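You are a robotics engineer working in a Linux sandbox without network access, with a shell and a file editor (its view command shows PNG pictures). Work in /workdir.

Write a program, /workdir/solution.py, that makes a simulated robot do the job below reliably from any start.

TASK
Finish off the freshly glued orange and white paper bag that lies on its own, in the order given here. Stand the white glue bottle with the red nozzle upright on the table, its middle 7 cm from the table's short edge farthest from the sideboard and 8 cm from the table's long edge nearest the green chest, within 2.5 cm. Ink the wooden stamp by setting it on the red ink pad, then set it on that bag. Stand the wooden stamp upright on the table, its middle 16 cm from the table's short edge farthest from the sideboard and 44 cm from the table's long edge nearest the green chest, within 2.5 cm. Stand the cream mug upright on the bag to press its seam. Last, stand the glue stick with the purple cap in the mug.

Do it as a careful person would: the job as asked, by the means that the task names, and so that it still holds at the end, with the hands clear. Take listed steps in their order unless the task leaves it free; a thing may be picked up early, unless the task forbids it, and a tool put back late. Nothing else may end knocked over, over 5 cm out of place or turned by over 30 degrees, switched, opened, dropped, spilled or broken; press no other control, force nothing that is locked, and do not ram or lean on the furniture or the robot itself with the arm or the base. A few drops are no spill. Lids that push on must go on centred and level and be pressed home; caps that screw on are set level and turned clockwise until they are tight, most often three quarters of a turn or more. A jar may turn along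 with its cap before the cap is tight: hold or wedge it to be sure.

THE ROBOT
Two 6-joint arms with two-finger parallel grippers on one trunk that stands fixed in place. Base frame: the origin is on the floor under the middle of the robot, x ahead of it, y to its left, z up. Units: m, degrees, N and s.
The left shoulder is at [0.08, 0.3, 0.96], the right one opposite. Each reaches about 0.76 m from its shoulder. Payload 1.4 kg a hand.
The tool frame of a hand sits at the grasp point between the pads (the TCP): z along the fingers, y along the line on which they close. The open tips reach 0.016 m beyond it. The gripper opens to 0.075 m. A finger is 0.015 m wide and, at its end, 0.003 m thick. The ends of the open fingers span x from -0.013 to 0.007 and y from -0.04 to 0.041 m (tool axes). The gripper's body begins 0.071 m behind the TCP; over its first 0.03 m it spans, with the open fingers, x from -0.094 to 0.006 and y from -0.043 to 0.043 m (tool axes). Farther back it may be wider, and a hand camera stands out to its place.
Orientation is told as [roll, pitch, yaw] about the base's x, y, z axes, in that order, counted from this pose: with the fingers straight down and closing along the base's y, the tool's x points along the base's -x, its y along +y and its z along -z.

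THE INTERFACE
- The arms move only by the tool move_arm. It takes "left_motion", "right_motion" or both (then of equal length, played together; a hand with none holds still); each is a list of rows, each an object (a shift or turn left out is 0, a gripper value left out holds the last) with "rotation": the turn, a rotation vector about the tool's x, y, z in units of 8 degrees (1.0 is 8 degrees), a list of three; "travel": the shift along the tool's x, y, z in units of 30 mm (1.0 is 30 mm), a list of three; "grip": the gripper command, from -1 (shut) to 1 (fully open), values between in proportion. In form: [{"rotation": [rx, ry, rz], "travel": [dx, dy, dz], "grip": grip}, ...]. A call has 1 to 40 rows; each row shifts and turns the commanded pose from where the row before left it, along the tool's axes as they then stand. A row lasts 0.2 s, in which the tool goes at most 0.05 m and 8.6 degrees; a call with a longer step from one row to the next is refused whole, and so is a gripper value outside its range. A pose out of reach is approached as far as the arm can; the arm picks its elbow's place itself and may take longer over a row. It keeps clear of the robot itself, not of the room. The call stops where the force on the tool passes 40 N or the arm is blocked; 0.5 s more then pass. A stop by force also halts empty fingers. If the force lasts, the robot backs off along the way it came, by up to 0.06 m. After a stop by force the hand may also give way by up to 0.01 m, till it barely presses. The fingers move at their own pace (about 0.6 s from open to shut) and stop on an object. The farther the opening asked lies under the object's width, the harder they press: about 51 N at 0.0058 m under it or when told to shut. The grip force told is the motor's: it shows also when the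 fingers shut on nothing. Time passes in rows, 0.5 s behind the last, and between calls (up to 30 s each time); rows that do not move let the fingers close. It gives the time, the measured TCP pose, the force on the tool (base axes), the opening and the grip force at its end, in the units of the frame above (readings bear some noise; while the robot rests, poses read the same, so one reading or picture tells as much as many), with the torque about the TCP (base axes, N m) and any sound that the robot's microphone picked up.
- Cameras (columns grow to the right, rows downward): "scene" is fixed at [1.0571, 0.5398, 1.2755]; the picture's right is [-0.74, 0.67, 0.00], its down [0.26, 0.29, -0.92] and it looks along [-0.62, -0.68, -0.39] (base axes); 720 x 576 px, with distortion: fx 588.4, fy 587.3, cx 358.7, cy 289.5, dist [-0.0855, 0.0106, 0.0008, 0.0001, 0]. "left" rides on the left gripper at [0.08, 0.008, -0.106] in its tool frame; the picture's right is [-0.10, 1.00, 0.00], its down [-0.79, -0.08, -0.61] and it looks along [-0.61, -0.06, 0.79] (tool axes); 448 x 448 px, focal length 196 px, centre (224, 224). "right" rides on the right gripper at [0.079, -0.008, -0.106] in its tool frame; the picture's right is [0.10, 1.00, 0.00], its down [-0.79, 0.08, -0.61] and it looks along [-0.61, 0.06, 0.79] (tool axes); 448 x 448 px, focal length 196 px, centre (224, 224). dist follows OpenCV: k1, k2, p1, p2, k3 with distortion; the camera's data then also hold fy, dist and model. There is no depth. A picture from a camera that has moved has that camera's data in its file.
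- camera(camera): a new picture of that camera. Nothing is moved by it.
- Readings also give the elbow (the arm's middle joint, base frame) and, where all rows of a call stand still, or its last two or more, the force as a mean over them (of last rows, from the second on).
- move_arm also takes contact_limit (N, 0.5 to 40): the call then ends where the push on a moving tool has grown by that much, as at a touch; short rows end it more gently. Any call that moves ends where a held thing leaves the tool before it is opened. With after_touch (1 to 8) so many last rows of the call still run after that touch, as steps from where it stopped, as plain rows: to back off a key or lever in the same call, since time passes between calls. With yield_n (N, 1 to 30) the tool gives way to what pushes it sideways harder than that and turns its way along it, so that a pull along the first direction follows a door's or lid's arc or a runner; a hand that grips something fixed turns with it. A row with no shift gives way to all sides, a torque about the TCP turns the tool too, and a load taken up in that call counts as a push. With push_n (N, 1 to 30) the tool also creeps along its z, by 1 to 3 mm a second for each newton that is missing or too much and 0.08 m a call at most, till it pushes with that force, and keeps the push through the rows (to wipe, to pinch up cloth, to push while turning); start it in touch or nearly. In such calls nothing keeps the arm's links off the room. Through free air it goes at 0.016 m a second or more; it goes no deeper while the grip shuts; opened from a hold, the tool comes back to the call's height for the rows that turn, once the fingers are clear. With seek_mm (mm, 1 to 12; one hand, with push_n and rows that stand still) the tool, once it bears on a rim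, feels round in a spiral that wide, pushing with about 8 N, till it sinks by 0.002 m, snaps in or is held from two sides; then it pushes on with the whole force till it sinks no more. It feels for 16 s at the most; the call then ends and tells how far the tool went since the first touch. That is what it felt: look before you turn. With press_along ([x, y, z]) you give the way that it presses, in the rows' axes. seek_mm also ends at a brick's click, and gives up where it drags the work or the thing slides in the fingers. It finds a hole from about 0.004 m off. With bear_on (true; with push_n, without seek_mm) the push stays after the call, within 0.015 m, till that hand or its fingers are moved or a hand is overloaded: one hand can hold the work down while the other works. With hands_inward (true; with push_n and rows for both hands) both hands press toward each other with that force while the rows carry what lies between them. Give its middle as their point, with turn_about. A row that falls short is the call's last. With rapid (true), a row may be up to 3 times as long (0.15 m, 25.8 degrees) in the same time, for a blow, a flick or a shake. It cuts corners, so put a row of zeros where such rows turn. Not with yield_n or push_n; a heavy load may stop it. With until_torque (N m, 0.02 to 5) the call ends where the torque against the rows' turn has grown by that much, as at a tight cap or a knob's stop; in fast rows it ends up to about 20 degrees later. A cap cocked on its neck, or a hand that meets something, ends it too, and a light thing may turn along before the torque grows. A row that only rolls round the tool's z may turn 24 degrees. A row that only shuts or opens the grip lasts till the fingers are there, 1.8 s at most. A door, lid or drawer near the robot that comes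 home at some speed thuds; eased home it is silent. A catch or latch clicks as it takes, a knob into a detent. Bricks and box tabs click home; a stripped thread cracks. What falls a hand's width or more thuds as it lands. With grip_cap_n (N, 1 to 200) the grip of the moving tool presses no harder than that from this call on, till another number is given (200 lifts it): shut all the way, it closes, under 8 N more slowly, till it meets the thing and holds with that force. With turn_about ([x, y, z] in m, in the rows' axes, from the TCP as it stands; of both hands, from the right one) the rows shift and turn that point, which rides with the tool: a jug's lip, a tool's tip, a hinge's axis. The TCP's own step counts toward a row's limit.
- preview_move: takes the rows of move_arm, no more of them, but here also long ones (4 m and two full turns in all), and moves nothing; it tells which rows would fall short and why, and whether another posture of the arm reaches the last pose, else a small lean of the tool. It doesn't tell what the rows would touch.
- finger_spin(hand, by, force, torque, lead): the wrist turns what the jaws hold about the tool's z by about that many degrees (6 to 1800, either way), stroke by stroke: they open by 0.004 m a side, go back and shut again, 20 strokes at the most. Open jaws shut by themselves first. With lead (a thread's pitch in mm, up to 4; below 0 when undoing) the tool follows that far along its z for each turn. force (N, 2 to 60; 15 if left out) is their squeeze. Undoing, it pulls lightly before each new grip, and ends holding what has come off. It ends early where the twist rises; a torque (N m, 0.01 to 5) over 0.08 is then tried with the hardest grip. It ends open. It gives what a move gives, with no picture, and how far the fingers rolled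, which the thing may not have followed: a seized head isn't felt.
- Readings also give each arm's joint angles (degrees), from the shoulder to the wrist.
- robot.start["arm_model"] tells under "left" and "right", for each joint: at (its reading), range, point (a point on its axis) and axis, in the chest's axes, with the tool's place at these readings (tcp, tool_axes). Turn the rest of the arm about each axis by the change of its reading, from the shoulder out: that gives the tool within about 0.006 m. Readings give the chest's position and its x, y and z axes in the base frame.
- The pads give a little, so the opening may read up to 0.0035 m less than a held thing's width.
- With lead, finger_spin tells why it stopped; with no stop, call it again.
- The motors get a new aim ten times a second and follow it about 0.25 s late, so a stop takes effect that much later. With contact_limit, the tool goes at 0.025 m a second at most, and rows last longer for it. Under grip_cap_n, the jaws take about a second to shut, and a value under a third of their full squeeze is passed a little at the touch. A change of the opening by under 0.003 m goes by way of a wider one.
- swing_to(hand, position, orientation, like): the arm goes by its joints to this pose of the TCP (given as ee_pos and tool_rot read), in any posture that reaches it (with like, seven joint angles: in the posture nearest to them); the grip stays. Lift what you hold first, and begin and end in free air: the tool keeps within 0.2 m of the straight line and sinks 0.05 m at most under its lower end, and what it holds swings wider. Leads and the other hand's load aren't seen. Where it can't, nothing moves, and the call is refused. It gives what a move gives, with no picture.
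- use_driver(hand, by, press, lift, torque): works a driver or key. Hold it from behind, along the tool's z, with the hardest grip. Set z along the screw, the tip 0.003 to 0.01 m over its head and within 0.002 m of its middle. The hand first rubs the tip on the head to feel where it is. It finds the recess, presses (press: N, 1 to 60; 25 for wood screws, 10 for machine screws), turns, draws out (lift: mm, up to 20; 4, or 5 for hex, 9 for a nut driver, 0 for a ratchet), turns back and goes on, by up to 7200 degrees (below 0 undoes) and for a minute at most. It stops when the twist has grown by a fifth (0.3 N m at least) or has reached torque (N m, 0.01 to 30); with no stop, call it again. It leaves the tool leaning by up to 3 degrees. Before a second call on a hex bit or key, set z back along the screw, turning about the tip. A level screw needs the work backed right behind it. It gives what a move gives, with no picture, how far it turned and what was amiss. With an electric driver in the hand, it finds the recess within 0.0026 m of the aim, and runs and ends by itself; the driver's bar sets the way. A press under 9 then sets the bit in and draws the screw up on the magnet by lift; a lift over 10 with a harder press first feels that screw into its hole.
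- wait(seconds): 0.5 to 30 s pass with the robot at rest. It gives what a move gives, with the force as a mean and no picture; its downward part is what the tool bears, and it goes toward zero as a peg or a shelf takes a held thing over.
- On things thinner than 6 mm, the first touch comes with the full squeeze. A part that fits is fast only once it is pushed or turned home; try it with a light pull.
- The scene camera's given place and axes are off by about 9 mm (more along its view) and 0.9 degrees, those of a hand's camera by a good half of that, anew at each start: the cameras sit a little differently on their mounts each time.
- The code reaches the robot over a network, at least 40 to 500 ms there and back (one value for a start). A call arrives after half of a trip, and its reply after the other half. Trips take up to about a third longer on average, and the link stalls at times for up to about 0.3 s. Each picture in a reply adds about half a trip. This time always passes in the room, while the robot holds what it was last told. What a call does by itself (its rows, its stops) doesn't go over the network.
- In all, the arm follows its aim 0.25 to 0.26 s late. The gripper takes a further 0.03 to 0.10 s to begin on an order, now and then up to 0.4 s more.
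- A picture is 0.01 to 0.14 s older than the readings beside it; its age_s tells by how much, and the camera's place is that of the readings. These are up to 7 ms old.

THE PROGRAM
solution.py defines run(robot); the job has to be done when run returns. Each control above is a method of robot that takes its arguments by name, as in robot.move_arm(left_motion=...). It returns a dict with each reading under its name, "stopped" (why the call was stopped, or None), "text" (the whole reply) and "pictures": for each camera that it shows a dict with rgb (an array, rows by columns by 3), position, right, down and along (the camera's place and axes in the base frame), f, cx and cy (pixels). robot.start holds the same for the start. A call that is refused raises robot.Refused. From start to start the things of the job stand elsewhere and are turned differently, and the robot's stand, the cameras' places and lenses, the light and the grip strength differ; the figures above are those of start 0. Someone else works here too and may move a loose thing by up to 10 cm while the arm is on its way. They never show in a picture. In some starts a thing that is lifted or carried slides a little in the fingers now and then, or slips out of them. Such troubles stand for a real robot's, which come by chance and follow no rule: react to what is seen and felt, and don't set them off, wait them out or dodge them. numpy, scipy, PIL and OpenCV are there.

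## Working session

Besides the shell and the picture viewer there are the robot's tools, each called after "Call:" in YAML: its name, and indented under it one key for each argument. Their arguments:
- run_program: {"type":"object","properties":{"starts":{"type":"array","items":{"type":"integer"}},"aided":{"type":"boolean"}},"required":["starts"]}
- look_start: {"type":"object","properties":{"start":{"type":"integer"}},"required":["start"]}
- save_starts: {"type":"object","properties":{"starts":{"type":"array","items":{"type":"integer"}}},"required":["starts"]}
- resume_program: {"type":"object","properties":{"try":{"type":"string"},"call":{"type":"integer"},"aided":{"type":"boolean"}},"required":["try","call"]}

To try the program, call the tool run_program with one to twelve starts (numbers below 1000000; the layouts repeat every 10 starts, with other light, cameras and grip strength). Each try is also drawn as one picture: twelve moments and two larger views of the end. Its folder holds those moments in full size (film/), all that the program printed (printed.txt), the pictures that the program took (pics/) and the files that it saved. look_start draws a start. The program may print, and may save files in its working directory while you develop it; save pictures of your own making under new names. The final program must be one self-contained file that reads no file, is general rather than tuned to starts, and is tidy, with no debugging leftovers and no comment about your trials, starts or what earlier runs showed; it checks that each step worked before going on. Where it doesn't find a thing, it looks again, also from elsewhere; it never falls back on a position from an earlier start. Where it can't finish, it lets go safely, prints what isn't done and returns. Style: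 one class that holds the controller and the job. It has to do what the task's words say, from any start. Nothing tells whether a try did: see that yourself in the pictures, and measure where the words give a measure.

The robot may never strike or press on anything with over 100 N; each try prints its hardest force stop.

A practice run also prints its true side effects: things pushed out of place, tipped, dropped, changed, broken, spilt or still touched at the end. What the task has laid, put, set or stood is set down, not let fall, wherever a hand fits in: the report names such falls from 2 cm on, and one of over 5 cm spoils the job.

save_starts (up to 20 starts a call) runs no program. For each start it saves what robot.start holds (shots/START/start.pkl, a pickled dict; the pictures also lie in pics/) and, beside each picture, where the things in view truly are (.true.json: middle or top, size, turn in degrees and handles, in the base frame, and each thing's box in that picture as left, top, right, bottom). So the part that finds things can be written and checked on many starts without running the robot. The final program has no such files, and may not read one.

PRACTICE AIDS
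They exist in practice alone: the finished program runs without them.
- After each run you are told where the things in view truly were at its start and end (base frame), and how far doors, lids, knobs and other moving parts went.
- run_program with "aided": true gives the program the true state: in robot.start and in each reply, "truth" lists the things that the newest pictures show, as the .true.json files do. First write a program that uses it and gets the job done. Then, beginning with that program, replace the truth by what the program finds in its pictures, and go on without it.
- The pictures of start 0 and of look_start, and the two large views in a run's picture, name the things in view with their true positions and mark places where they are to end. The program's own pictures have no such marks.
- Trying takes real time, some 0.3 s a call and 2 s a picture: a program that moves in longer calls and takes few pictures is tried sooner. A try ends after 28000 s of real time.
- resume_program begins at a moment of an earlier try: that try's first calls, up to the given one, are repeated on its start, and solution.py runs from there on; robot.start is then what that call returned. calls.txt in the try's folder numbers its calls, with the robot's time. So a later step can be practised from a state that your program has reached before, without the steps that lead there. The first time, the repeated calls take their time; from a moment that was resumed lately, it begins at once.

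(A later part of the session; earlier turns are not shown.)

```bash
cd /workdir && wc -l dev/p*.py dev/logtail.py && cat dev/p0.py && cat dev/p5.py
```

```text
   133 dev/p0.py
   228 dev/p1.py
   292 dev/p2.py
   340 dev/p3.py
   247 dev/p4.py
   482 dev/p5.py
    51 dev/logtail.py
  1773 total
"""Finishes the glued paper bag: bottle up, stamp inked and used, mug on the bag, stick in the mug.

The arms' readings and the cameras' places are only roughly true, so the robot first calibrates
itself by matching the tablecloth between the hand cameras and the scene camera. Things are found
by fitting their shapes to the pictures. Every step is a planned pick and place that is looked at
before, during and after, and is repeated if it did not hold.

Poses are 4 x 4 matrices in the base frame, lengths are in metres and angles in radians.
"""
import itertools
from functools import partial
from types import SimpleNamespace as Record

import cv2
import numpy as np
from scipy.spatial import cKDTree
from scipy.spatial.transform import Rotation

HANDS = ("left", "right")
JOINTS = [0, 1, 3, 4, 5, 6]  # the third of the seven readings belongs to no joint
UP = np.array([0.0, 0.0, 1.0])
FULL_OPENING = 0.075
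BEAM = np.array([[-0.05, -0.44, 0.79], [0.168, 0.44, 0.86]])  # the bar that carries the shoulders
PAD_MIDDLE = -0.003  # the tool's x at the middle of the tapering finger pads
FRICTION = np.radians([0.2, 0.25, 0.4, 0.3, 0.3, 0.3])  # how far each joint stays behind its aim
STRETCH_FRICTION = np.radians([0, 1.1, 0, 0, 0, 0])  # and how much more for each metre of reach

TABLE_TOP = 0.75
CLOTH_HUE = np.array([1.08, 1.0, 1.0])  # the checked cloth's mean red, green and blue, in proportion
EDGE_ROUNDING = 0.008  # the cloth curves out of sight this far inside the table's edge
BOTTLE_PLACE = (0.08, 0.07)  # from the long edge by the chest, from the short edge
STAMP_PLACE = (0.44, 0.16)
MUG_FLOOR = 0.009
CLUTTER_HEIGHT = 0.025  # taken for all else that lies on the cloth
STANDOFF = 0.085  # the open hand comes from and leaves to this far from a grasp
LIFT = 0.035  # a thing is first lifted this far
MOST_TRIES = 12  # at one step

# How a held thing may have moved in the fingers, as (swing about their closing line, slide downward).
LOAD_GUESSES = [(0, 0), (0.25, 0), (-0.25, 0), (0, 0.012), (0.55, 0), (-0.55, 0), (0.25, 0.015), (-0.25, 0.015),
                (0, 0.025), (0.9, 0), (-0.9, 0), (1.3, 0), (-1.3, 0)]
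LOAD_SPREAD = [0.005, 0.002, 0.005, 0.04, 0.12, 0.06]  # how far off each guess may be, in the tool's axes

# The first looks, as (point on the table, camera's place) for the left arm; the right one mirrors them.
SURVEY = [((0.42, 0.27), (0.34, 0.3, 1.08)), ((0.66, 0.24), (0.46, 0.28, 1.06)),
          ((0.68, 0.0), (0.48, 0.13, 1.02)), ((0.42, 0.0), (0.38, 0.1, 1.06))]

# Pictures are matched in a plan view: their projection on this grid in the table's plane.
CELL = 0.002
GRID = np.stack(np.meshgrid(np.arange(0.1, 1.0, CELL), np.arange(-0.75, 0.75, CELL), [TABLE_TOP],
                            indexing="ij"), -1)[:, :, 0].astype(np.float32)

# Expected size of the errors that the calibration estimates.
SCENE_SPREAD = [0.009] * 3 + [0.011] * 3  # the scene camera's shift and turn
ARM_SPREAD = [0.025] * 6 + [0.002, 0.003, 0.012, 0.01] + [0.002] * 3 + [0.006] * 3  # offsets, sag, tool
VIEW_SPREAD = np.array([0.0012] * 3 + [0.005] * 3)  # what the arm's model leaves unexplained


class BagFinisher:
    """The controller and the job."""

    def __init__(self, robot):
        self.robot = robot
        self.reading = dict(robot.start)
        self.random = np.random.default_rng(0)
        self.arms = {hand: self.build_arm(hand) for hand in HANDS}
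        self.things = self.build_things()
        self.error_spread = np.array(SCENE_SPREAD + 2 * ARM_SPREAD)
        self.error = np.zeros(len(self.error_spread))
        self.error_covariance = np.diag(self.error_spread ** 2)
        self.gains = {camera: np.ones(3) for camera in ("scene",) + HANDS}  # white balance
        self.scenes = []  # scene pictures, oldest first
        self.matched = []  # hand pictures that the calibration rests on
        self.reference = None  # the scene pictures' plan view
        self.table = None  # pose of the table's corner
        self.cloth = None  # grid cells seen to be bare cloth
        self.on_cloth = None  # grid cells within the cloth's bounds
        self.clutter = np.zeros((0, 3))  # points on whatever else stands on the table
        self.failed_grasps = []  # tool poses at which a pick went wrong

    # ------------------------------------------------------------------ geometry

    @staticmethod
    def pose(position=(0, 0, 0), turn=(0, 0, 0), axes=None):
        """Poses from positions and either rotation vectors or matrices."""
        if axes is None:
            turn = np.asarray(turn, float)
            axes = Rotation.from_rotvec(turn.reshape(-1, 3)).as_matrix().reshape(turn.shape + (3,))
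        position = np.asarray(position, float)
        pose = np.zeros(np.broadcast_shapes(position.shape[:-1], axes.shape[:-2]) + (4, 4))
        pose[..., :3, :3], pose[..., :3, 3], pose[..., 3, 3] = axes, position, 1
        return pose

    @staticmethod
    def apply(pose, points):
        return np.atleast_2d(points) @ np.swapaxes(pose[..., :3, :3], -1, -2) + pose[..., None, :3, 3]

    @staticmethod
    def shifted(pose, shift):
        pose = pose.copy()
        pose[..., :3, 3] += shift
        return pose

    @staticmethod
    def displaced(pose, change):
        """The pose shifted by change[:3] and turned about its own origin by change[3:]."""
        pose = pose.copy()
        pose[:3, :3] = Rotation.from_rotvec(change[3:]).as_matrix() @ pose[:3, :3]
        pose[:3, 3] += change[:3]
        return pose

    @staticmethod
    def difference(target, pose):
        """The change that displaces pose to target."""
        turn = Rotation.from_matrix(target[:3, :3] @ pose[:3, :3].T).as_rotvec()
        return np.r_[target[:3, 3] - pose[:3, 3], turn]

    @staticmethod
    def point_motion(points, centre):
        """How points move with a small shift and a small turn about centre (n x 3 x 6)."""
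        turning = np.cross(np.eye(3), (points - centre)[:, None]).transpose(0, 2, 1)
        return np.concatenate([np.broadcast_to(np.eye(3), turning.shape), turning], 2)

    @staticmethod
    def blur(image, sigma):
        return cv2.GaussianBlur(image.astype(np.float32), (0, 0), sigma)

    @staticmethod
    def sample(image, pixels):
        """The image at these pixel places (rows x columns x 2), zero outside it."""
        pixels = np.clip(pixels - 0.5, -9, 2000).astype(np.float32)
        return cv2.remap(image, pixels[..., 0], pixels[..., 1], cv2.INTER_LINEAR)


    # ------------------------------------------------------------------ moving

    def send(self, arm, rows, **options):
        """Plays the rows; False if they were stopped or the load is gone."""
        loaded = arm.load
        for first in range(0, len(rows), 40):
            self.reading.update(self.robot.move_arm(**{arm.hand + "_motion": rows[first:first + 40]}, **options))
            stopped = self.reading["stopped"]
            if stopped:
                arm.command = self.read_pose(arm.hand)
            if loaded:
                self.feel_load(arm, afresh=stopped)
            if stopped or arm.load is not loaded:
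                return False
        return True

    def feel_load(self, arm, afresh=False):
        """Keeps the load's pose with the hand, and notes it as missing once the fingers have shut on nothing."""
        if afresh:
            self.reading.update(self.robot.wait(seconds=0.5))
        thing = arm.load
        thing.pose = self.tool(arm) @ np.linalg.inv(arm.grasp)
        if self.opening(arm) < max(0.0012, arm.hold.width - 0.02):
            thing.held, thing.missing, arm.load = False, True, None

    @staticmethod
    def row(arm, command):
        step, arm.command = np.linalg.inv(arm.command) @ command, command
        return {"travel": (step[:3, 3] / 0.03).tolist(),
                "rotation": (Rotation.from_matrix(step[:3, :3]).as_rotvec(degrees=True) / 8).tolist()}

    def steer(self, arm, commands, pace):
        """Leads the arm's aim through these poses, by up to pace a row."""
        rows, last = [], None
        legs = [self.line(start, end, pace / 3, 0.04) for start, end in zip([arm.command, *commands], commands)]
        for command in np.concatenate(legs):
            change = self.difference(command, arm.command)
            if np.linalg.norm(change[:3]) > pace or np.linalg.norm(change[3:]) > 0.13:
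                rows.append(self.row(arm, last))
            last = command
        return self.send(arm, rows + [self.row(arm, last)])

    def joint_state(self, arm):
        """The joints' angles as read, how far their aim leads them, and how far friction holds them back."""
        read = self.read_pose(arm.hand)
        angles, aims = self.solve(arm, np.array([read, arm.command]))[0]
        return angles, aims - angles, self.friction(arm, read)

    @staticmethod
    def friction(arm, pose):
        return FRICTION + STRETCH_FRICTION * np.linalg.norm(pose[:2, 3] - arm.base[:2])

    def follow(self, arm, path, pace, boost=1):
        """Moves the true tool along the path, with each joint's aim ahead by what friction and the load take."""
        angles, lead, friction = self.joint_state(arm)
        droop = lead - np.clip(lead, -friction, friction) if arm.load else 0
        aims = []
        for pose in path:
            step = self.solve(arm, self.as_read(arm, pose))[0] - angles
            short = boost * np.sign(step) * self.friction(arm, pose) + droop - lead
            lead = lead + short * (1 - np.exp(-np.abs(step) / np.where(short * step > 0, 0.004, 0.15)))
            angles = angles + step
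            aims.append(np.clip(angles + lead, arm.limits[:, 0] + 0.005, arm.limits[:, 1] - 0.005))
        return self.steer(arm, self.chain(arm, np.array(aims))[2], pace)

    def move_to(self, arm, pose, tolerance, pace=0.015):
        """Moves the tool straight to pose and corrects what the soft joints leave; False if it is held up."""
        before, boost = np.zeros(3), 1
        for _ in range(6):
            shift, turn = np.split(self.difference(pose, self.tool(arm)), 2)
            distance = np.linalg.norm(shift)
            if distance < tolerance and np.linalg.norm(turn) < 12 * tolerance:
                break
            remaining, before = shift @ before / (before @ before + 1e-9), shift
            if remaining < -0.3:
                boost *= 0.4
            lead = (arm.command - self.read_pose(arm.hand))[:3, 3] @ shift / distance
            strained = lead > 0.003 + 0.036 * np.linalg.norm(pose[:2, 3] - arm.base[:2])
            if strained and remaining > 0.85 and distance > 0.008:
                return False
            if not self.follow(arm, self.line(self.tool(arm), pose), pace, boost):
                return False
        return True

    def withdraw(self, arm, shift):
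        """Moves the tool straight by shift, or as much of it as the arm reaches."""
        path = self.line(self.tool(arm), self.shifted(self.tool(arm), shift))
        reachable = np.cumprod(self.solve(arm, path)[1] > 0.01) > 0
        if reachable.any():
            self.move_to(arm, path[reachable][-1], 0.009, 0.02)

    def set_jaws(self, arm, opening, **options):
        self.send(arm, [{"grip": float(np.clip(2 * opening / FULL_OPENING - 1, -1, 1))}, {}], **options)

    def travel(self, arm, pose):
        """Takes the empty hand to pose by a free path, rising first if there is none."""
        for _ in range(2):
            path = self.route(arm, self.tool(arm), pose, self.opening(arm))
            if path is not None and self.follow(arm, path, 0.04):
                # A row that falls short shifts the robot's aim untold; a free arm cannot be far from its aim.
                angles, lead, friction = self.joint_state(arm)
                lead = np.where(np.abs(lead) > 3 * friction, np.sign(lead) * friction, lead)
                arm.command = self.chain(arm, angles + lead)[2]
                return True
            self.withdraw(arm, 0.05 * UP - 0.02 * self.tool(arm)[:3, 2])
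        return False

    def park(self, *arms):
        for arm in arms:
            side = np.sign(arm.base[1])
            pose = self.pose((0.26, 0.5 * side, 1.02), (0, 0, 0.7 * side)) @ self.pose(turn=(0, np.pi - 0.3, 0))
            if np.linalg.norm(self.tool(arm)[:3, 3] - pose[:3, 3]) > 0.04:
                self.travel(arm, pose)

    def other(self, arm):
        return self.arms[HANDS[1 - HANDS.index(arm.hand)]]

    # ------------------------------------------------------------------ looking

    def look_at(self, target, eye, arms):
        """A list with a picture of target from near eye, by the hand that gets there best; empty if none does."""
        options = [(*self.viewpoint(arm, np.array(target), np.array(eye)), arm) for arm in arms]
        pose, cost, arm = min(options, key=lambda option: option[1])
        if np.isinf(cost):
            return []
        self.park(self.other(arm))
        return [self.take_view(arm.hand)] if self.travel(arm, pose) else []

    def look_around(self, point, arms=None):
        """Like look_at, for a point on the table and from some new side."""
        target = np.r_[point[:2], TABLE_TOP + 0.02]
        offset = self.random.normal(size=3) * (0.04, 0.07, 0) + (-0.06 - 0.5 * max(point[0] - 0.5, 0), 0, 0.29)
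        return self.look_at(target, target + offset, arms or self.arms.values())

    def observe(self, arm):
        return [self.take_view(arm.hand), self.take_view("scene")]

    def recognise(self, thing, views, effort=0):
        """Searches the views for a missing thing, the wider the more effort; returns the likeliest pose."""
        pose, quality = self.search(thing, views, 0.17 + 0.04 * effort)
        if quality > thing.sure * (1 - 0.025 * effort):
            if thing.pose is not None and np.linalg.norm((pose - thing.pose)[:3, 3]) < 0.008:
                thing.sure *= 0.93  # it was there all along, so it shows less well than expected
            thing.pose, thing.missing = pose, False
        return pose

    def find(self, thing, views=()):
        """Finds the thing in the views, or else by looking again: at the best hint and elsewhere by turns."""
        hint, looks = self.recognise(thing, views) if views else thing.pose, []
        for effort in range(9):
            if not thing.missing:
                break
            if hint is None or effort % 3 == 2:
                reachable = np.linalg.norm(GRID[..., :2], axis=-1) < 0.75
                point = self.random.choice(GRID[self.within(thing, 0.1 + 0.03 * effort) & reachable])
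            else:
                point = self.apply(hint, thing.middle)[0]
            looks = looks[-1:] + self.look_around(point)
            hint = self.recognise(thing, looks + [self.take_view("scene")], effort)

    def missing(self):
        return [thing for thing in self.things.values() if thing.missing]

    def find_missing(self):
< truncated lines 307-323 >
...t.start["pictures"][hand]) for hand in HANDS]
        for _ in range(3):
            for arm in self.uncalibrated():
                side = np.array([1, np.sign(arm.base[1]), 1])
                for target, eye in SURVEY:
                    views += self.look_at(side * (*target, TABLE_TOP), side * eye, [arm])
            self.park(*self.arms.values())
            scene = self.take_view("scene")
            self.calibrate(views)
            if not self.uncalibrated():
                break
        else:
            raise RuntimeError("I cannot match the cameras' pictures")
        views.append(scene)
        self.map_cloth(views)
        for thing in self.things.values():
            self.find(thing, views)
            if thing.missing:
                raise RuntimeError(f"I cannot find the {thing.name}")
        bag = self.things["bag"].pose[:3, 3]
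        for _ in range(5):
            self.table = self.find_table(views, bag)
            if self.table is not None:
                return self.map_clutter()
            views += self.look_around(bag + self.random.normal(size=3) * 0.12)
        raise RuntimeError("I cannot find the table's edges")

    def uncalibrated(self):
        return [arm for arm in self.arms.values() if sum(view.arm is arm for view in self.matched) < 2]

    def track(self, thing, views):
        """Notes whether a resting thing is missing from its place, which a close hand picture also corrects.

        False if the views do not show that place.
        """
        views = [view for view in views if self.shows(view, thing, thing.pose)]
        pose, quality = self.fit_resting(thing, thing.pose, views)
        if quality is None:
            return False
        thing.missing = quality < thing.sure or np.linalg.norm((pose - thing.pose)[:3, 3]) > 0.016
        if not thing.missing and any(view.arm and np.linalg.norm((view.pose - pose)[:3, 3]) < 0.35 for view in views):
            thing.pose = pose
        return True

    def review(self, views):
        """Tracks all resting things; False if one of them has just gone missing."""
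        resting = [thing for thing in self.things.values() if not (thing.held or thing.missing)]
        for thing in resting:
            self.track(thing, views)
        return not any(thing.missing for thing in resting)

    def inspect(self):
        """Takes the hands out of the way and makes sure of where everything is."""
        self.park(*self.arms.values())
        views = [self.take_view("scene")]
        for thing in self.things.values():
            if not self.track(thing, views) and not thing.flat:
                thing.missing = True
        self.find_missing()

    def check_load(self, arm, views):
        """Measures how the thing sits between the fingers, in which it may have swung or slid."""
        thing, tool = arm.load, views[0].origin
        best, quality = None, 0
        for count, (swing, slide) in enumerate(LOAD_GUESSES):
            if quality < (0.85 if count < 4 else 0.7):
                start = self.shifted(tool, -slide * UP) @ self.pose(turn=(0, swing, 0)) @ np.linalg.inv(arm.grasp)
                pose, agreement = self.fit(thing, start, views, LOAD_SPREAD, 0.012, tool)
                if (agreement or 0) > 1.08 * quality:
                    best, quality = pose, agreement
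        if quality > 0.7 * thing.sure:
            arm.grasp = np.linalg.inv(self.fit(thing, best, views, LOAD_SPREAD, 0.006, tool)[0]) @ tool
        self.feel_load(arm, afresh=quality < thing.sure)

    # ------------------------------------------------------------------ picking and placing

    def still_fits(self, pick, planned):
        """Whether the thing is still about where the pick was planned for, and the way to it is still free."""
        thing, arm = pick.thing, pick.arm
        target = thing.pose @ pick.grasp
        change, path = self.difference(target, planned), self.line(self.tool(arm), target)
        gaps = self.clearance(arm, path, pick.hold.opening, self.obstacles(thing.name), thing, thing.pose)
        return (not thing.missing and np.linalg.norm(change[:3]) < 0.012 and np.linalg.norm(change[3:]) < 0.2
                and np.isfinite(self.risk(arm, path, gaps + 0.003, 0.005)).all())

    def approach(self, pick):
        """Brings the open fingers round the thing, looking on the way; False if that fails."""
        thing, arm = pick.thing, pick.arm
        planned = thing.pose @ pick.grasp
        self.park(self.other(arm))
        self.set_jaws(arm, pick.hold.opening)
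        if not self.travel(arm, self.shifted(planned, pick.shift)):
            return False
        undisturbed = self.review(self.observe(arm))
        for share, tolerance in ((0.4, 0.005), (0, 0.003)):
            target = self.shifted(thing.pose @ pick.grasp, share * pick.shift)
            if not (undisturbed and self.still_fits(pick, planned) and self.move_to(arm, target, tolerance)):
                break
            self.track(thing, [self.take_view(arm.hand)] if share else self.observe(arm))
        else:
            if self.still_fits(pick, planned) and self.move_to(arm, thing.pose @ pick.grasp, 0.003):
                return True
        gone = (planned[:3, 3] + pick.shift - self.tool(arm)[:3, 3]) @ pick.shift / STANDOFF ** 2
        self.withdraw(arm, max(gone, 0) * pick.shift)
        return False

    def pick_up(self, pick):
        """Picks the thing up as planned; False if it has moved or did not come along."""
        thing, arm, hold = pick.thing, pick.arm, pick.hold
        if not self.approach(pick):
            return False
        self.set_jaws(arm, 0, grip_cap_n=hold.force)
        arm.load, arm.hold, arm.grasp, thing.held = thing, hold, np.linalg.inv(thing.pose) @ self.tool(arm), True
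        arm.grasp = arm.grasp @ self.pose((np.linalg.inv(arm.grasp) @ pick.grasp)[:3, 3] * (0, 1, 0))  # the jaws centre it
        self.feel_load(arm)
        if not arm.load:
            self.set_jaws(arm, hold.opening)
            self.withdraw(arm, pick.shift)
            return False
        self.withdraw(arm, LIFT * UP)
        if arm.load:
            self.check_load(arm, self.observe(arm))
        if not arm.load:
            self.clear_hand(arm)
        return arm.load is not None

    def clear_hand(self, arm):
        """Takes the hand up and away from a thing that has slipped out of it."""
        self.withdraw(arm, 0.06 * UP - 0.04 * self.tool(arm)[:3, 2])
        self.set_jaws(arm, FULL_OPENING)

    def line_up(self, arm, aim, placing, height):
        """Holds the load at height over its place and looks; False if the placing no longer fits."""
        grasp, point = arm.grasp, aim().point
        if not self.move_to(arm, self.shifted(placing.pose @ grasp, height * UP), 0.005):
            return False
        views = self.observe(arm)
        self.check_load(arm, views)
        undisturbed, goal = self.review(views), aim()
        placing.pose = self.shifted(placing.pose, goal.point - point)
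        return (arm.load and undisturbed and len(goal.poses) and np.linalg.norm(goal.point - point) < 0.012
                and np.linalg.norm(self.difference(arm.grasp, grasp)[3:]) < 0.15)

    def carry(self, arm, aim):
        """Brings the load to just over the goal that aim() gives; the placing, or None if it cannot."""
        thing = arm.load
        for _ in range(5):
            goal, start = aim(), self.tool(arm)
            paths = ((placing, self.carry_route(thing, arm, arm.grasp, start, placing.pose, goal))
                     for placing in self.placings(thing, arm, arm.hold, arm.grasp, thing.pose, goal)[:8])
            placing, path = next((pair for pair in paths if pair[1] is not None), (None, None))
            if path is None:
                return None
            if self.follow(arm, path, 0.025) and all(self.line_up(arm, aim, placing, height) for height in goal.looks):
                return placing
            if arm.load:
                self.withdraw(arm, max(goal.hover + placing.pose[2, 3] - thing.pose[2, 3], 0) * UP)
            self.find_with_load(arm)
            if not arm.load:
                break
        return None

    def set_down(self, arm, placing):
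        """Lowers the load until it bears on its place, lets go and takes the hand away; False if it is lost."""
        thing = arm.load
        self.move_to(arm, self.shifted(placing.pose @ arm.grasp, 0.005 * UP), 0.003, 0.01)
        for push, aimed in enumerate(thing.pose[2, 3] - 0.006 * np.arange(6)):
            height = thing.pose[2, 3]
            if not arm.load or height - aimed > 0.005 + 1.5 * max(height - placing.pose[2, 3], 0):
                break
            self.follow(arm, [self.shifted(self.tool(arm), -0.006 * UP)], 0.005, 0.5 ** push)
        if not arm.load:
            return False
        thing.held, arm.load = False, None
        thing.pose = self.shifted(placing.pose, (thing.pose - placing.pose)[:3, 3] * (1, 1, 0))
        self.set_jaws(arm, arm.hold.width + placing.release)
        self.withdraw(arm, placing.shift)
        return True

    def put_aside(self, arm):
        """Sets a load that cannot go to its goal on free cloth, or else straight down; False if it is lost."""
        thing = arm.load
        for rest, spot in itertools.product(range(len(thing.rests)), self.free_spots(thing)):
            placing = self.carry(arm, partial(self.make_goal, thing, spot, rest=rest))
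            if placing or not arm.load:
                return bool(placing) and self.set_down(arm, placing)
        return self.put_straight_down(arm)

    def put_straight_down(self, arm):
        thing = arm.load
        below = self.shifted(thing.pose, (TABLE_TOP - self.apply(thing.pose, thing.surface)[:, 2].min()) * UP)
        return self.set_down(arm, Record(pose=below, shift=STANDOFF * UP, release=0.03))

    def deliver(self, arm, aim):
        """Empties the hand and looks at the result; True if the load was set on the goal that aim() gives."""
        placing = self.carry(arm, aim)
        delivered = bool(placing) and self.set_down(arm, placing)
        if not delivered and not (arm.load and self.put_aside(arm)):
            self.clear_hand(arm)
        self.review(self.observe(arm))
        return delivered

    # ------------------------------------------------------------------ the job

    def on_the_table(self, thing, place):
        return self.make_goal(thing, self.apply(self.table, np.array([*place, 0]))[0])

    def on_the_pad(self, stamp):
        pad = self.things["ink pad"].pose
        askew = np.radians(np.arange(-50, 51, 10))
        turns = np.arctan2(pad[1, 0], pad[0, 0]) + np.r_[askew, askew + np.pi]
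        return self.make_goal(stamp, pad[:3, 3], turns, 2.5 * np.r_[askew, askew] ** 2, "ink pad")

    def on_the_bag(self, thing):
        return self.make_goal(thing, self.things["bag"].pose[:3, 3], support="bag")

    def in_the_mug(self, stick):
        floor = self.things["mug"].pose[:3, 3] + MUG_FLOOR * UP
        return self.make_goal(stick, floor, support="mug", looks=(0.11, 0.025), release=0.014)

    def list_steps(self):
        """The job's steps in their order; tolerance is how far from its goal the thing may be left."""
        def step(text, name, tolerance, aim, *details):
            thing = self.things[name]
            return Record(text=text, thing=thing, tolerance=tolerance, aim=partial(aim, thing, *details),
                          done=False, tries=0)

        return [step("stand the glue bottle at its place", "glue bottle", 0.011, self.on_the_table, BOTTLE_PLACE),
                step("ink the stamp", "stamp", 0.013, self.on_the_pad),
                step("stamp the bag", "stamp", 0.018, self.on_the_bag),
                step("stand the stamp at its place", "stamp", 0.011, self.on_the_table, STAMP_PLACE),
                step("stand the mug on the bag", "mug", 0.012, self.on_the_bag),
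                step("stand the glue stick in the mug", "glue stick", 0.025, self.in_the_mug)]

    @staticmethod
    def holds(step, margin=0):
        """Whether the step's thing stands upright at its goal."""
        pose = step.thing.pose
        return pose[2, 2] > 0.965 and np.linalg.norm(pose[:2, 3] - step.aim().point[:2]) < step.tolerance + margin

    def attempt(self, step):
        """One pick and place toward the step; True if it is then seen to have set the thing on its goal."""
        needed = [self.things[name] for name in (step.thing.name, step.aim().support) if name]
        for thing in needed:
            if thing.missing:
                raise RuntimeError(f"I cannot find the {thing.name}")
        pick, delivered = self.plan_next(step.thing, step.aim), False
        if not pick:
            for thing in needed:
                thing.missing = True  # a fresh look may show a way
        elif not self.pick_up(pick):
            self.failed_grasps.append(pick.tool)
        else:
            delivered = self.deliver(pick.arm, pick.aside or step.aim) and not pick.aside
        self.find_missing()
        return delivered and not step.thing.missing and self.holds(step)

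    def revise(self, steps):
        """Takes up again each step whose result is still needed but no longer holds."""
        bottle, inking, stamping, stamp, mug, stick = steps
        for step in (bottle, stamp, mug, stick) + (inking,) * (not stamping.done):
            step.done = step.done and self.holds(step, 0.006)
        stick.done = stick.done and mug.done
        for step in (bottle, stamp, mug, stick):
            step.thing.placed = step.done

    def work(self, steps):
        """Attempts the first open step until a last look finds them all done."""
        while step := next((step for step in steps if not step.done), None):
            step.tries += 1
            if step.tries > MOST_TRIES:
                raise RuntimeError(f"I cannot get the {step.thing.name} to its place")
            step.done = self.attempt(step)
            if all(step.done for step in steps):
                self.inspect()
            self.revise(steps)

    def leave(self):
        """Sets down whatever is still held and takes both hands out of the way."""
        for arm in self.arms.values():
            if arm.load:
                self.put_straight_down(arm)
        self.park(*self.arms.values())

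    def run(self):
        steps = self.list_steps()
        try:
            self.survey()
            self.work(steps)
            for thing in self.missing():
                print(f"Not checked at the end: the {thing.name}, which I no longer see.")
        except (RuntimeError, ValueError, cv2.error, self.robot.Refused) as trouble:
            print(f"Giving up: {trouble}.")
            print(f"Not done: {'; '.join(step.text for step in steps if not step.done) or 'the last check'}.")
            for arm in self.arms.values():
                arm.command = self.read_pose(arm.hand)
        self.leave()


def run(robot):
    BagFinisher(robot).run()
```

```bash
cd /workdir && sed -n 168,195p dev/p5.py && cat dev/p4.py
```

```text
    def find_with_load(self, arm):
        """Looks for what is missing from a little higher up, without tilting the load."""
        views = []
        for rise in (0, 0.04, 0.04):
            if arm.load and self.missing():
                self.withdraw(arm, rise * UP)
                views = views[::2] + self.observe(arm)
                for thing in self.missing():
                    self.recognise(thing, views)

    def survey(self):
        """Looks over all that the arms reach, calibrates on the pictures and finds the things and the table."""
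        self.scenes = [self.make_view("scene", self.robot.start["pictures"]["scene"])]
        views = [self.make_view(hand, self.robot.start["pictures"][hand]) for hand in HANDS]
        for _ in range(3):
            for arm in self.uncalibrated():
                side = np.array([1, np.sign(arm.base[1]), 1])
                for target, eye in SURVEY:
                    views += self.look_at(side * (*target, TABLE_TOP), side * eye, [arm])
            self.park(*self.arms.values())
            scene = self.take_view("scene")
            self.calibrate(views)
            if not self.uncalibrated():
                break
        else:
            raise RuntimeError("I cannot match the cameras' pictures")
        views.append(scene)

    # ------------------------------------------------------------------ planning

    def line(self, start, end, step=0.012, turn=0.1):
        """Evenly spaced poses after start, up to end."""
        change = self.difference(end, start)
        count = int(max(np.linalg.norm(change[:3]) / step, np.linalg.norm(change[3:]) / turn)) + 1
        shares = np.arange(1, count + 1)[:, None] / count
        turns = self.pose(turn=shares * change[3:])[:, :3, :3]
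        return self.pose(start[:3, 3] + shares * change[:3], axes=turns @ start[:3, :3])

    def swing(self, arm, start, end):
        """The poses after start, up to end, through which the tool goes if all joints turn evenly."""
        first, last = self.solve(arm, np.array([start, end]))[0]
        count = int(np.abs(last - first).max() / 0.05) + 2
        return np.concatenate([self.chain(arm, np.linspace(first, last, count + 1)[1:-1])[2], [end]])

    def obstacles(self, *spared):
        """A search tree of points on all that stands on the table, except the spared things."""
        points = [self.apply(thing.pose, thing.surface) for thing in self.things.values()
                  if thing.pose is not None and not thing.held and thing.name not in spared]
        return cKDTree(np.concatenate(points + [self.clutter, BEAM]))

    @staticmethod
    def distance(tree, points):
        return np.minimum(tree.query(points, distance_upper_bound=0.09)[0], 0.09)

    def clearance(self, arm, poses, opening, obstacles, thing=None, places=None, give=0):
        """How far hand and forearm keep from the table, the beam, the obstacles and the thing at its places."""
        centres, radii = self.arm_spheres(arm, poses, opening)
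        beam = np.linalg.norm(centres - np.clip(centres, *BEAM), axis=-1)
        gaps = np.minimum(np.minimum(centres[..., 2] - TABLE_TOP, beam), self.distance(obstacles, centres))
        if thing:
            gaps = np.minimum(gaps, self.distance(thing.tree, self.apply(np.linalg.inv(places), centres)) + give)
        return (gaps - radii).min(-1)

    def risk(self, arm, poses, clearance, least_slack=0.035):
        """The cost of tool poses that come near an obstacle or the arm's limits; infinite if they touch."""
        slack = self.solve(arm, poses)[1]
        cost = 2.5 * np.exp(-np.maximum(clearance, 0) / 0.005) + 2 * np.exp(-np.maximum(slack, 0) / 0.1)
        return np.where((clearance > 0) & (slack > least_slack), cost, np.inf)

    def access(self, arm, poses, opening, obstacles, thing, places, give=0):
        """For tool poses at a thing: the cost of getting the open hand in or out, and the shift that frees it."""
        cost, shifts = np.full(len(poses), np.inf), np.zeros((len(poses), 3))
        places = np.broadcast_to(places, poses.shape)

        def risk(chosen, shift):
            tools = self.shifted(poses[chosen], shift)
            return self.risk(arm, tools, self.clearance(arm, tools, opening, obstacles, thing, places[chosen], give))

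        chosen = np.flatnonzero(self.solve(arm, poses)[1] > 0.035)
        if not len(chosen):
            return cost, shifts
        inmost = risk(chosen, 0)
        chosen, inmost = chosen[np.isfinite(inmost)], inmost[np.isfinite(inmost)]
        for upward in (0.3, 0, 1, 9):
            if not len(chosen):
                break
            way = upward * UP - poses[chosen, :3, 2]
            way *= STANDOFF / np.linalg.norm(way, axis=1, keepdims=True)
            worst = np.max([inmost] + [risk(chosen, share * way) for share in (0.15, 0.35, 0.6, 1)], 0)
            total = (inmost + worst) / 2
            better = total < cost[chosen] - 0.05
            cost[chosen[better]], shifts[chosen[better]] = total[better], way[better]
            chosen, inmost = chosen[cost[chosen] > inmost + 0.1], inmost[cost[chosen] > inmost + 0.1]
        return cost, shifts

    def grasps(self, thing, hold):
        """Tool poses in the thing's frame that pinch it at this hold with level jaws, and their costs."""
        up = thing.pose[2, :3]
        first = np.arctan2(up[1], up[0]) if hold.step < np.pi / 2 and up[2] < 0.9 else hold.first
        azimuth, lean, back = (grid.ravel() for grid in np.meshgrid(
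            first + np.arange(0, 2 * np.pi - 0.01, hold.step), np.radians(hold.leans), hold.backs))
        jaws = np.c_[-np.sin(azimuth), np.cos(azimuth), 0 * azimuth]
        fingers = np.sin(lean)[:, None] * np.cross(jaws, UP) - np.cos(lean)[:, None] * UP
        points = hold.height * UP + hold.radius * jaws - back[:, None] * fingers
        grasps = np.concatenate([self.pose(points, axes=np.stack([np.cross(side, fingers), side, fingers], -1))
                                 for side in (jaws, -jaws)[:1 + (hold.radius > 0)]])
        grasps = grasps @ self.pose((-PAD_MIDDLE, 0, 0))
        costs = np.resize(hold.cost + 40 * back + 0.8 * np.minimum(lean ** 2, 1), len(grasps))
        usable = (np.abs(grasps[:, :3, 1] @ up) < 0.22) & (grasps[:, :3, 2] @ up < -0.3)
        return grasps[usable], costs[usable]

    def picks(self, thing):
        """The ways to pick the thing up where it is, cheapest first."""
        obstacles, found = self.obstacles(thing.name), []
        for hold in thing.holds:
            grasps, costs = self.grasps(thing, hold)
            tools = thing.pose @ grasps
            for failed in self.failed_grasps:
                costs = costs + 0.5 * np.exp(-(((tools - failed) / (0.3, 0.3, 0.3, 0.02)) ** 2).sum((1, 2)))
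            for arm in self.arms.values():
                access, shifts = self.access(arm, tools, hold.opening, obstacles, thing, thing.pose)
                found += [Record(thing=thing, arm=arm, hold=hold, grasp=grasps[i], tool=tools[i], shift=shifts[i],
                                 cost=costs[i] + access[i], aside=None) for i in np.flatnonzero(np.isfinite(access))]
        return sorted(found, key=lambda pick: pick.cost)

    def load_clearance(self, thing, places, obstacles):
        """How far the thing at these places keeps from the obstacles."""
        points = thing.surface[::len(thing.surface) // 300 + 1]
        return self.distance(obstacles, self.apply(places, points)).min(-1) - 0.003

    def placings(self, thing, arm, hold, grasp, start, goal):
        """The ways to set the thing down with this grasp, cheapest first; it is picked up at start."""
        tools, opening = goal.poses @ grasp, hold.width + goal.release
        hand = self.hand_spheres(opening)
        gap = (self.distance(thing.tree, self.apply(grasp, hand[:, :3])) - hand[:, 3]).min()
        give = max(0.003 - gap, 0) * thing.held  # what is already in the hand does not collide with it
        costs, shifts = self.access(arm, tools, opening, goal.obstacles, thing, goal.poses, give)
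        joints = self.solve(arm, tools)[0] - self.solve(arm, start @ grasp)[0]
        costs += goal.costs + 0.08 * np.linalg.norm(joints, axis=1) + 0.5 * (1 + tools[:, 2, 2])
        return [Record(pose=goal.poses[i], shift=shifts[i], cost=costs[i], release=goal.release)
                for i in np.argsort(costs) if np.isfinite(costs[i])]

    def route(self, arm, start, end, opening, thing=None, grasp=None):
        """A free path of tool poses from start to end, kept low if it carries a thing; None if there is none."""
        obstacles, best = self.obstacles(*[thing.name] if thing else []), (np.inf, None)
        across = np.cross(UP, end[:3, 3] - start[:3, 3])
        across /= np.linalg.norm(across) + 1e-9
        for rise, aside in itertools.product((0, 0.03, 0.07, 0.12), (0, 0.05, -0.05, 0.11, -0.11)):
            detour = 8 * rise + 3 * abs(aside)
            for by_joints in (False, True):
                if detour + 0.2 * by_joints >= best[0]:
                    continue
                stops = [start, self.shifted(start, rise * UP), self.shifted(end, rise * UP), end]
                across_path = self.swing(arm, *stops[1:3]) if by_joints else self.line(*stops[1:3])
                bulge = np.sin(np.linspace(0, np.pi, len(across_path) + 1)[1:, None]) * aside * across
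                path = np.concatenate([self.line(*stops[:2]), self.shifted(across_path, bulge), self.line(*stops[2:])])
                angles = self.solve(arm, np.concatenate([[start], path]))[0]
                if np.abs(np.diff(angles, axis=0)).max() > 0.35:
                    continue
                gaps = self.clearance(arm, path, opening, obstacles)
                if thing:
                    places = path @ np.linalg.inv(grasp)
                    lowest = self.apply(places, thing.surface[::7])[..., 2].min(-1)
                    gaps = np.min([gaps, self.load_clearance(thing, places, obstacles), lowest - TABLE_TOP], 0)
                ends = np.minimum(*(np.linalg.norm(path[:, :3, 3] - pose[:3, 3], axis=1) for pose in (start, end)))
                risks = self.risk(arm, path, gaps * np.interp(ends, (0.02, 0.06), (0.6, 0.3)), -0.01)
                cost = detour + 0.2 * by_joints + risks[ends > 0.005].max(initial=0)
                if cost < best[0]:
                    best = cost, path
        return best[1]

    def carry_route(self, thing, arm, grasp, start, end, goal):
        """The path from the tool pose start to the pose over the thing's place end."""
        return self.route(arm, start, self.shifted(end @ grasp, goal.hover * UP), thing.holds[0].width, thing, grasp)

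    def plan(self, thing, goal):
        """The cheapest pick that lets the same hand set the thing on the goal, or None."""
        options = []
        for pick in self.picks(thing) if len(goal.poses) else []:
            if len(options) >= 5 and pick.cost + 0.4 > sorted(option[0] for option in options)[0]:
                break
            options += [(pick.cost + placing.cost, pick, placing)
                        for placing in self.placings(thing, pick.arm, pick.hold, pick.grasp, thing.pose, goal)[:2]]
        for cost, pick, placing in sorted(options, key=lambda option: option[0])[:40]:
            lifted = self.shifted(pick.tool, LIFT * UP)
            if self.carry_route(thing, pick.arm, pick.grasp, lifted, placing.pose, goal) is not None:
                pick.cost, pick.placing = cost, placing
                return pick
        return None

    def make_goal(self, thing, point, turns=None, costs=0, support=None, rest=0, looks=(0.02,), release=0.03):
        """Poses that rest the thing with its middle over point, in each of the turns about the vertical.

        looks are the heights at which the thing is held for a look, release is how far the jaws open at the end.
        There are no poses while the support is missing.
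        """
        turns = np.radians(np.arange(0, 360, 15)) if turns is None else turns
        poses = self.pose(turn=turns[:, None] * UP) @ thing.rests[rest]
        if rest:
            poses = self.shifted(poses, -self.apply(poses, thing.middle)[:, 0] * (1, 1, 0))
        poses = self.shifted(poses, point)
        inward = self.apply(np.linalg.inv(self.table) @ poses, thing.parts[0].corners)[..., :2].min((1, 2))
        room = np.minimum(self.load_clearance(thing, poses, self.obstacles(thing.name, support)), inward - 0.012)
        usable = (room > 0.001) & (support is None or not self.things[support].missing)
        return Record(poses=poses[usable], costs=(costs + 2 * np.exp(-np.abs(room) / 0.008))[usable], point=point,
                      support=support, looks=looks, hover=max(LIFT, *looks), release=release,
                      obstacles=self.obstacles(thing.name))

    def free_spots(self, thing):
        """Points of bare cloth with room for the thing, the roomiest and handiest first."""
        spots = GRID[::5, ::5].astype(float)
        on_table = self.apply(np.linalg.inv(self.table), spots)[..., :2]
        room = cv2.distanceTransform(np.uint8(self.cloth), cv2.DIST_L2, 5)[::5, ::5] * CELL
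        room = np.min([room, self.distance(self.obstacles(thing.name), spots + 0.02 * UP), on_table.min(-1) - 0.01], 0)
        for name, place in (("glue bottle", BOTTLE_PLACE), ("stamp", STAMP_PLACE)):
            if name != thing.name:
                room = np.minimum(room, np.linalg.norm(on_table - place, axis=-1) - 0.06)
        reach = np.min([np.linalg.norm(spots[..., :2] - arm.base[:2], axis=-1) for arm in self.arms.values()], 0)
        away = np.linalg.norm(spots - self.things["bag"].pose[:3, 3], axis=-1)
        room[away > 0.36] = 0  # farther from the work stand tall things
        merit = np.minimum(room, 0.05) - 0.15 * np.abs(reach - 0.4) - 0.05 * away
        chosen = []
        for spot in spots[room > 0.025][np.argsort(-merit[room > 0.025])]:
            if len(chosen) < 7 and all(np.linalg.norm(spot - other) > 0.05 for other in chosen):
                chosen.append(spot)
        return chosen

    def suppose(self, thing, pose, planner):
        """What the planner gives if the thing is at pose, or is not there at all."""
        actual, thing.pose = thing.pose, pose
        result, thing.pose = planner(), actual
        return result

    def plan_aside(self, thing, onward):
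        """A pick that takes the thing to bare cloth, so that the onward planner then finds a way; or None."""
        if not self.picks(thing):
            return None
        lying = int(np.argmax([abs(rest[2, :3] @ thing.pose[2, :3]) for rest in thing.rests]))
        for rest, spot in itertools.product(sorted({0, lying}), self.free_spots(thing)):
            for turns in np.radians(np.arange(0, 360, 15)).reshape(6 if rest else 1, -1):
                aim = partial(self.make_goal, thing, spot, turns, rest=rest)
                pick = self.plan(thing, aim())
                if pick and self.suppose(thing, pick.placing.pose, onward):
                    pick.aside = aim
                    return pick
        return None

    def plan_next(self, thing, aim):
        """The next pick on the way to the goal: straight there, by way of bare cloth, or of what is in the way."""
        def direct():
            return self.plan(thing, aim())

        def anyhow():
            return direct() or self.plan_aside(thing, direct)

        pick = anyhow()
        others = [other for other in self.things.values() if other is not thing and not (other.flat or other.placed)]
        for other in sorted(others, key=lambda other: np.linalg.norm(other.pose[:3, 3] - thing.pose[:3, 3])):
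            if not pick and self.suppose(other, None, anyhow):
                pick = self.plan_aside(other, anyhow)
        return pick

    def viewpoint(self, arm, target, eye):
        """A reachable tool pose, high over the table, whose camera sees target from near eye; and its cost."""
        eyes = eye + 0.03 * self.random.normal(size=(1500, 3))
        sight = (target - eyes) / np.linalg.norm(target - eyes, axis=1, keepdims=True)
        right = np.cross(sight, self.random.normal(size=eyes.shape))
        right /= np.linalg.norm(right, axis=1, keepdims=True)
        cameras = self.pose(eyes, axes=np.stack([right, np.cross(sight, right), sight], -1))
        tools = cameras @ self.pose(turn=(-0.33, 0, 0)) @ np.linalg.inv(arm.mount)
        angles, slack = self.solve(arm, tools)
        cost = 12 * np.linalg.norm(eyes - eye, axis=1) + 0.25 * np.abs(angles[:, 5]) + 0.5 * (1 + tools[:, 2, 2])
        cost[(slack < 0.15) | (tools[:, 2, 3] < TABLE_TOP + 0.17)] = np.inf
        return tools[cost.argmin()], cost.min()
```

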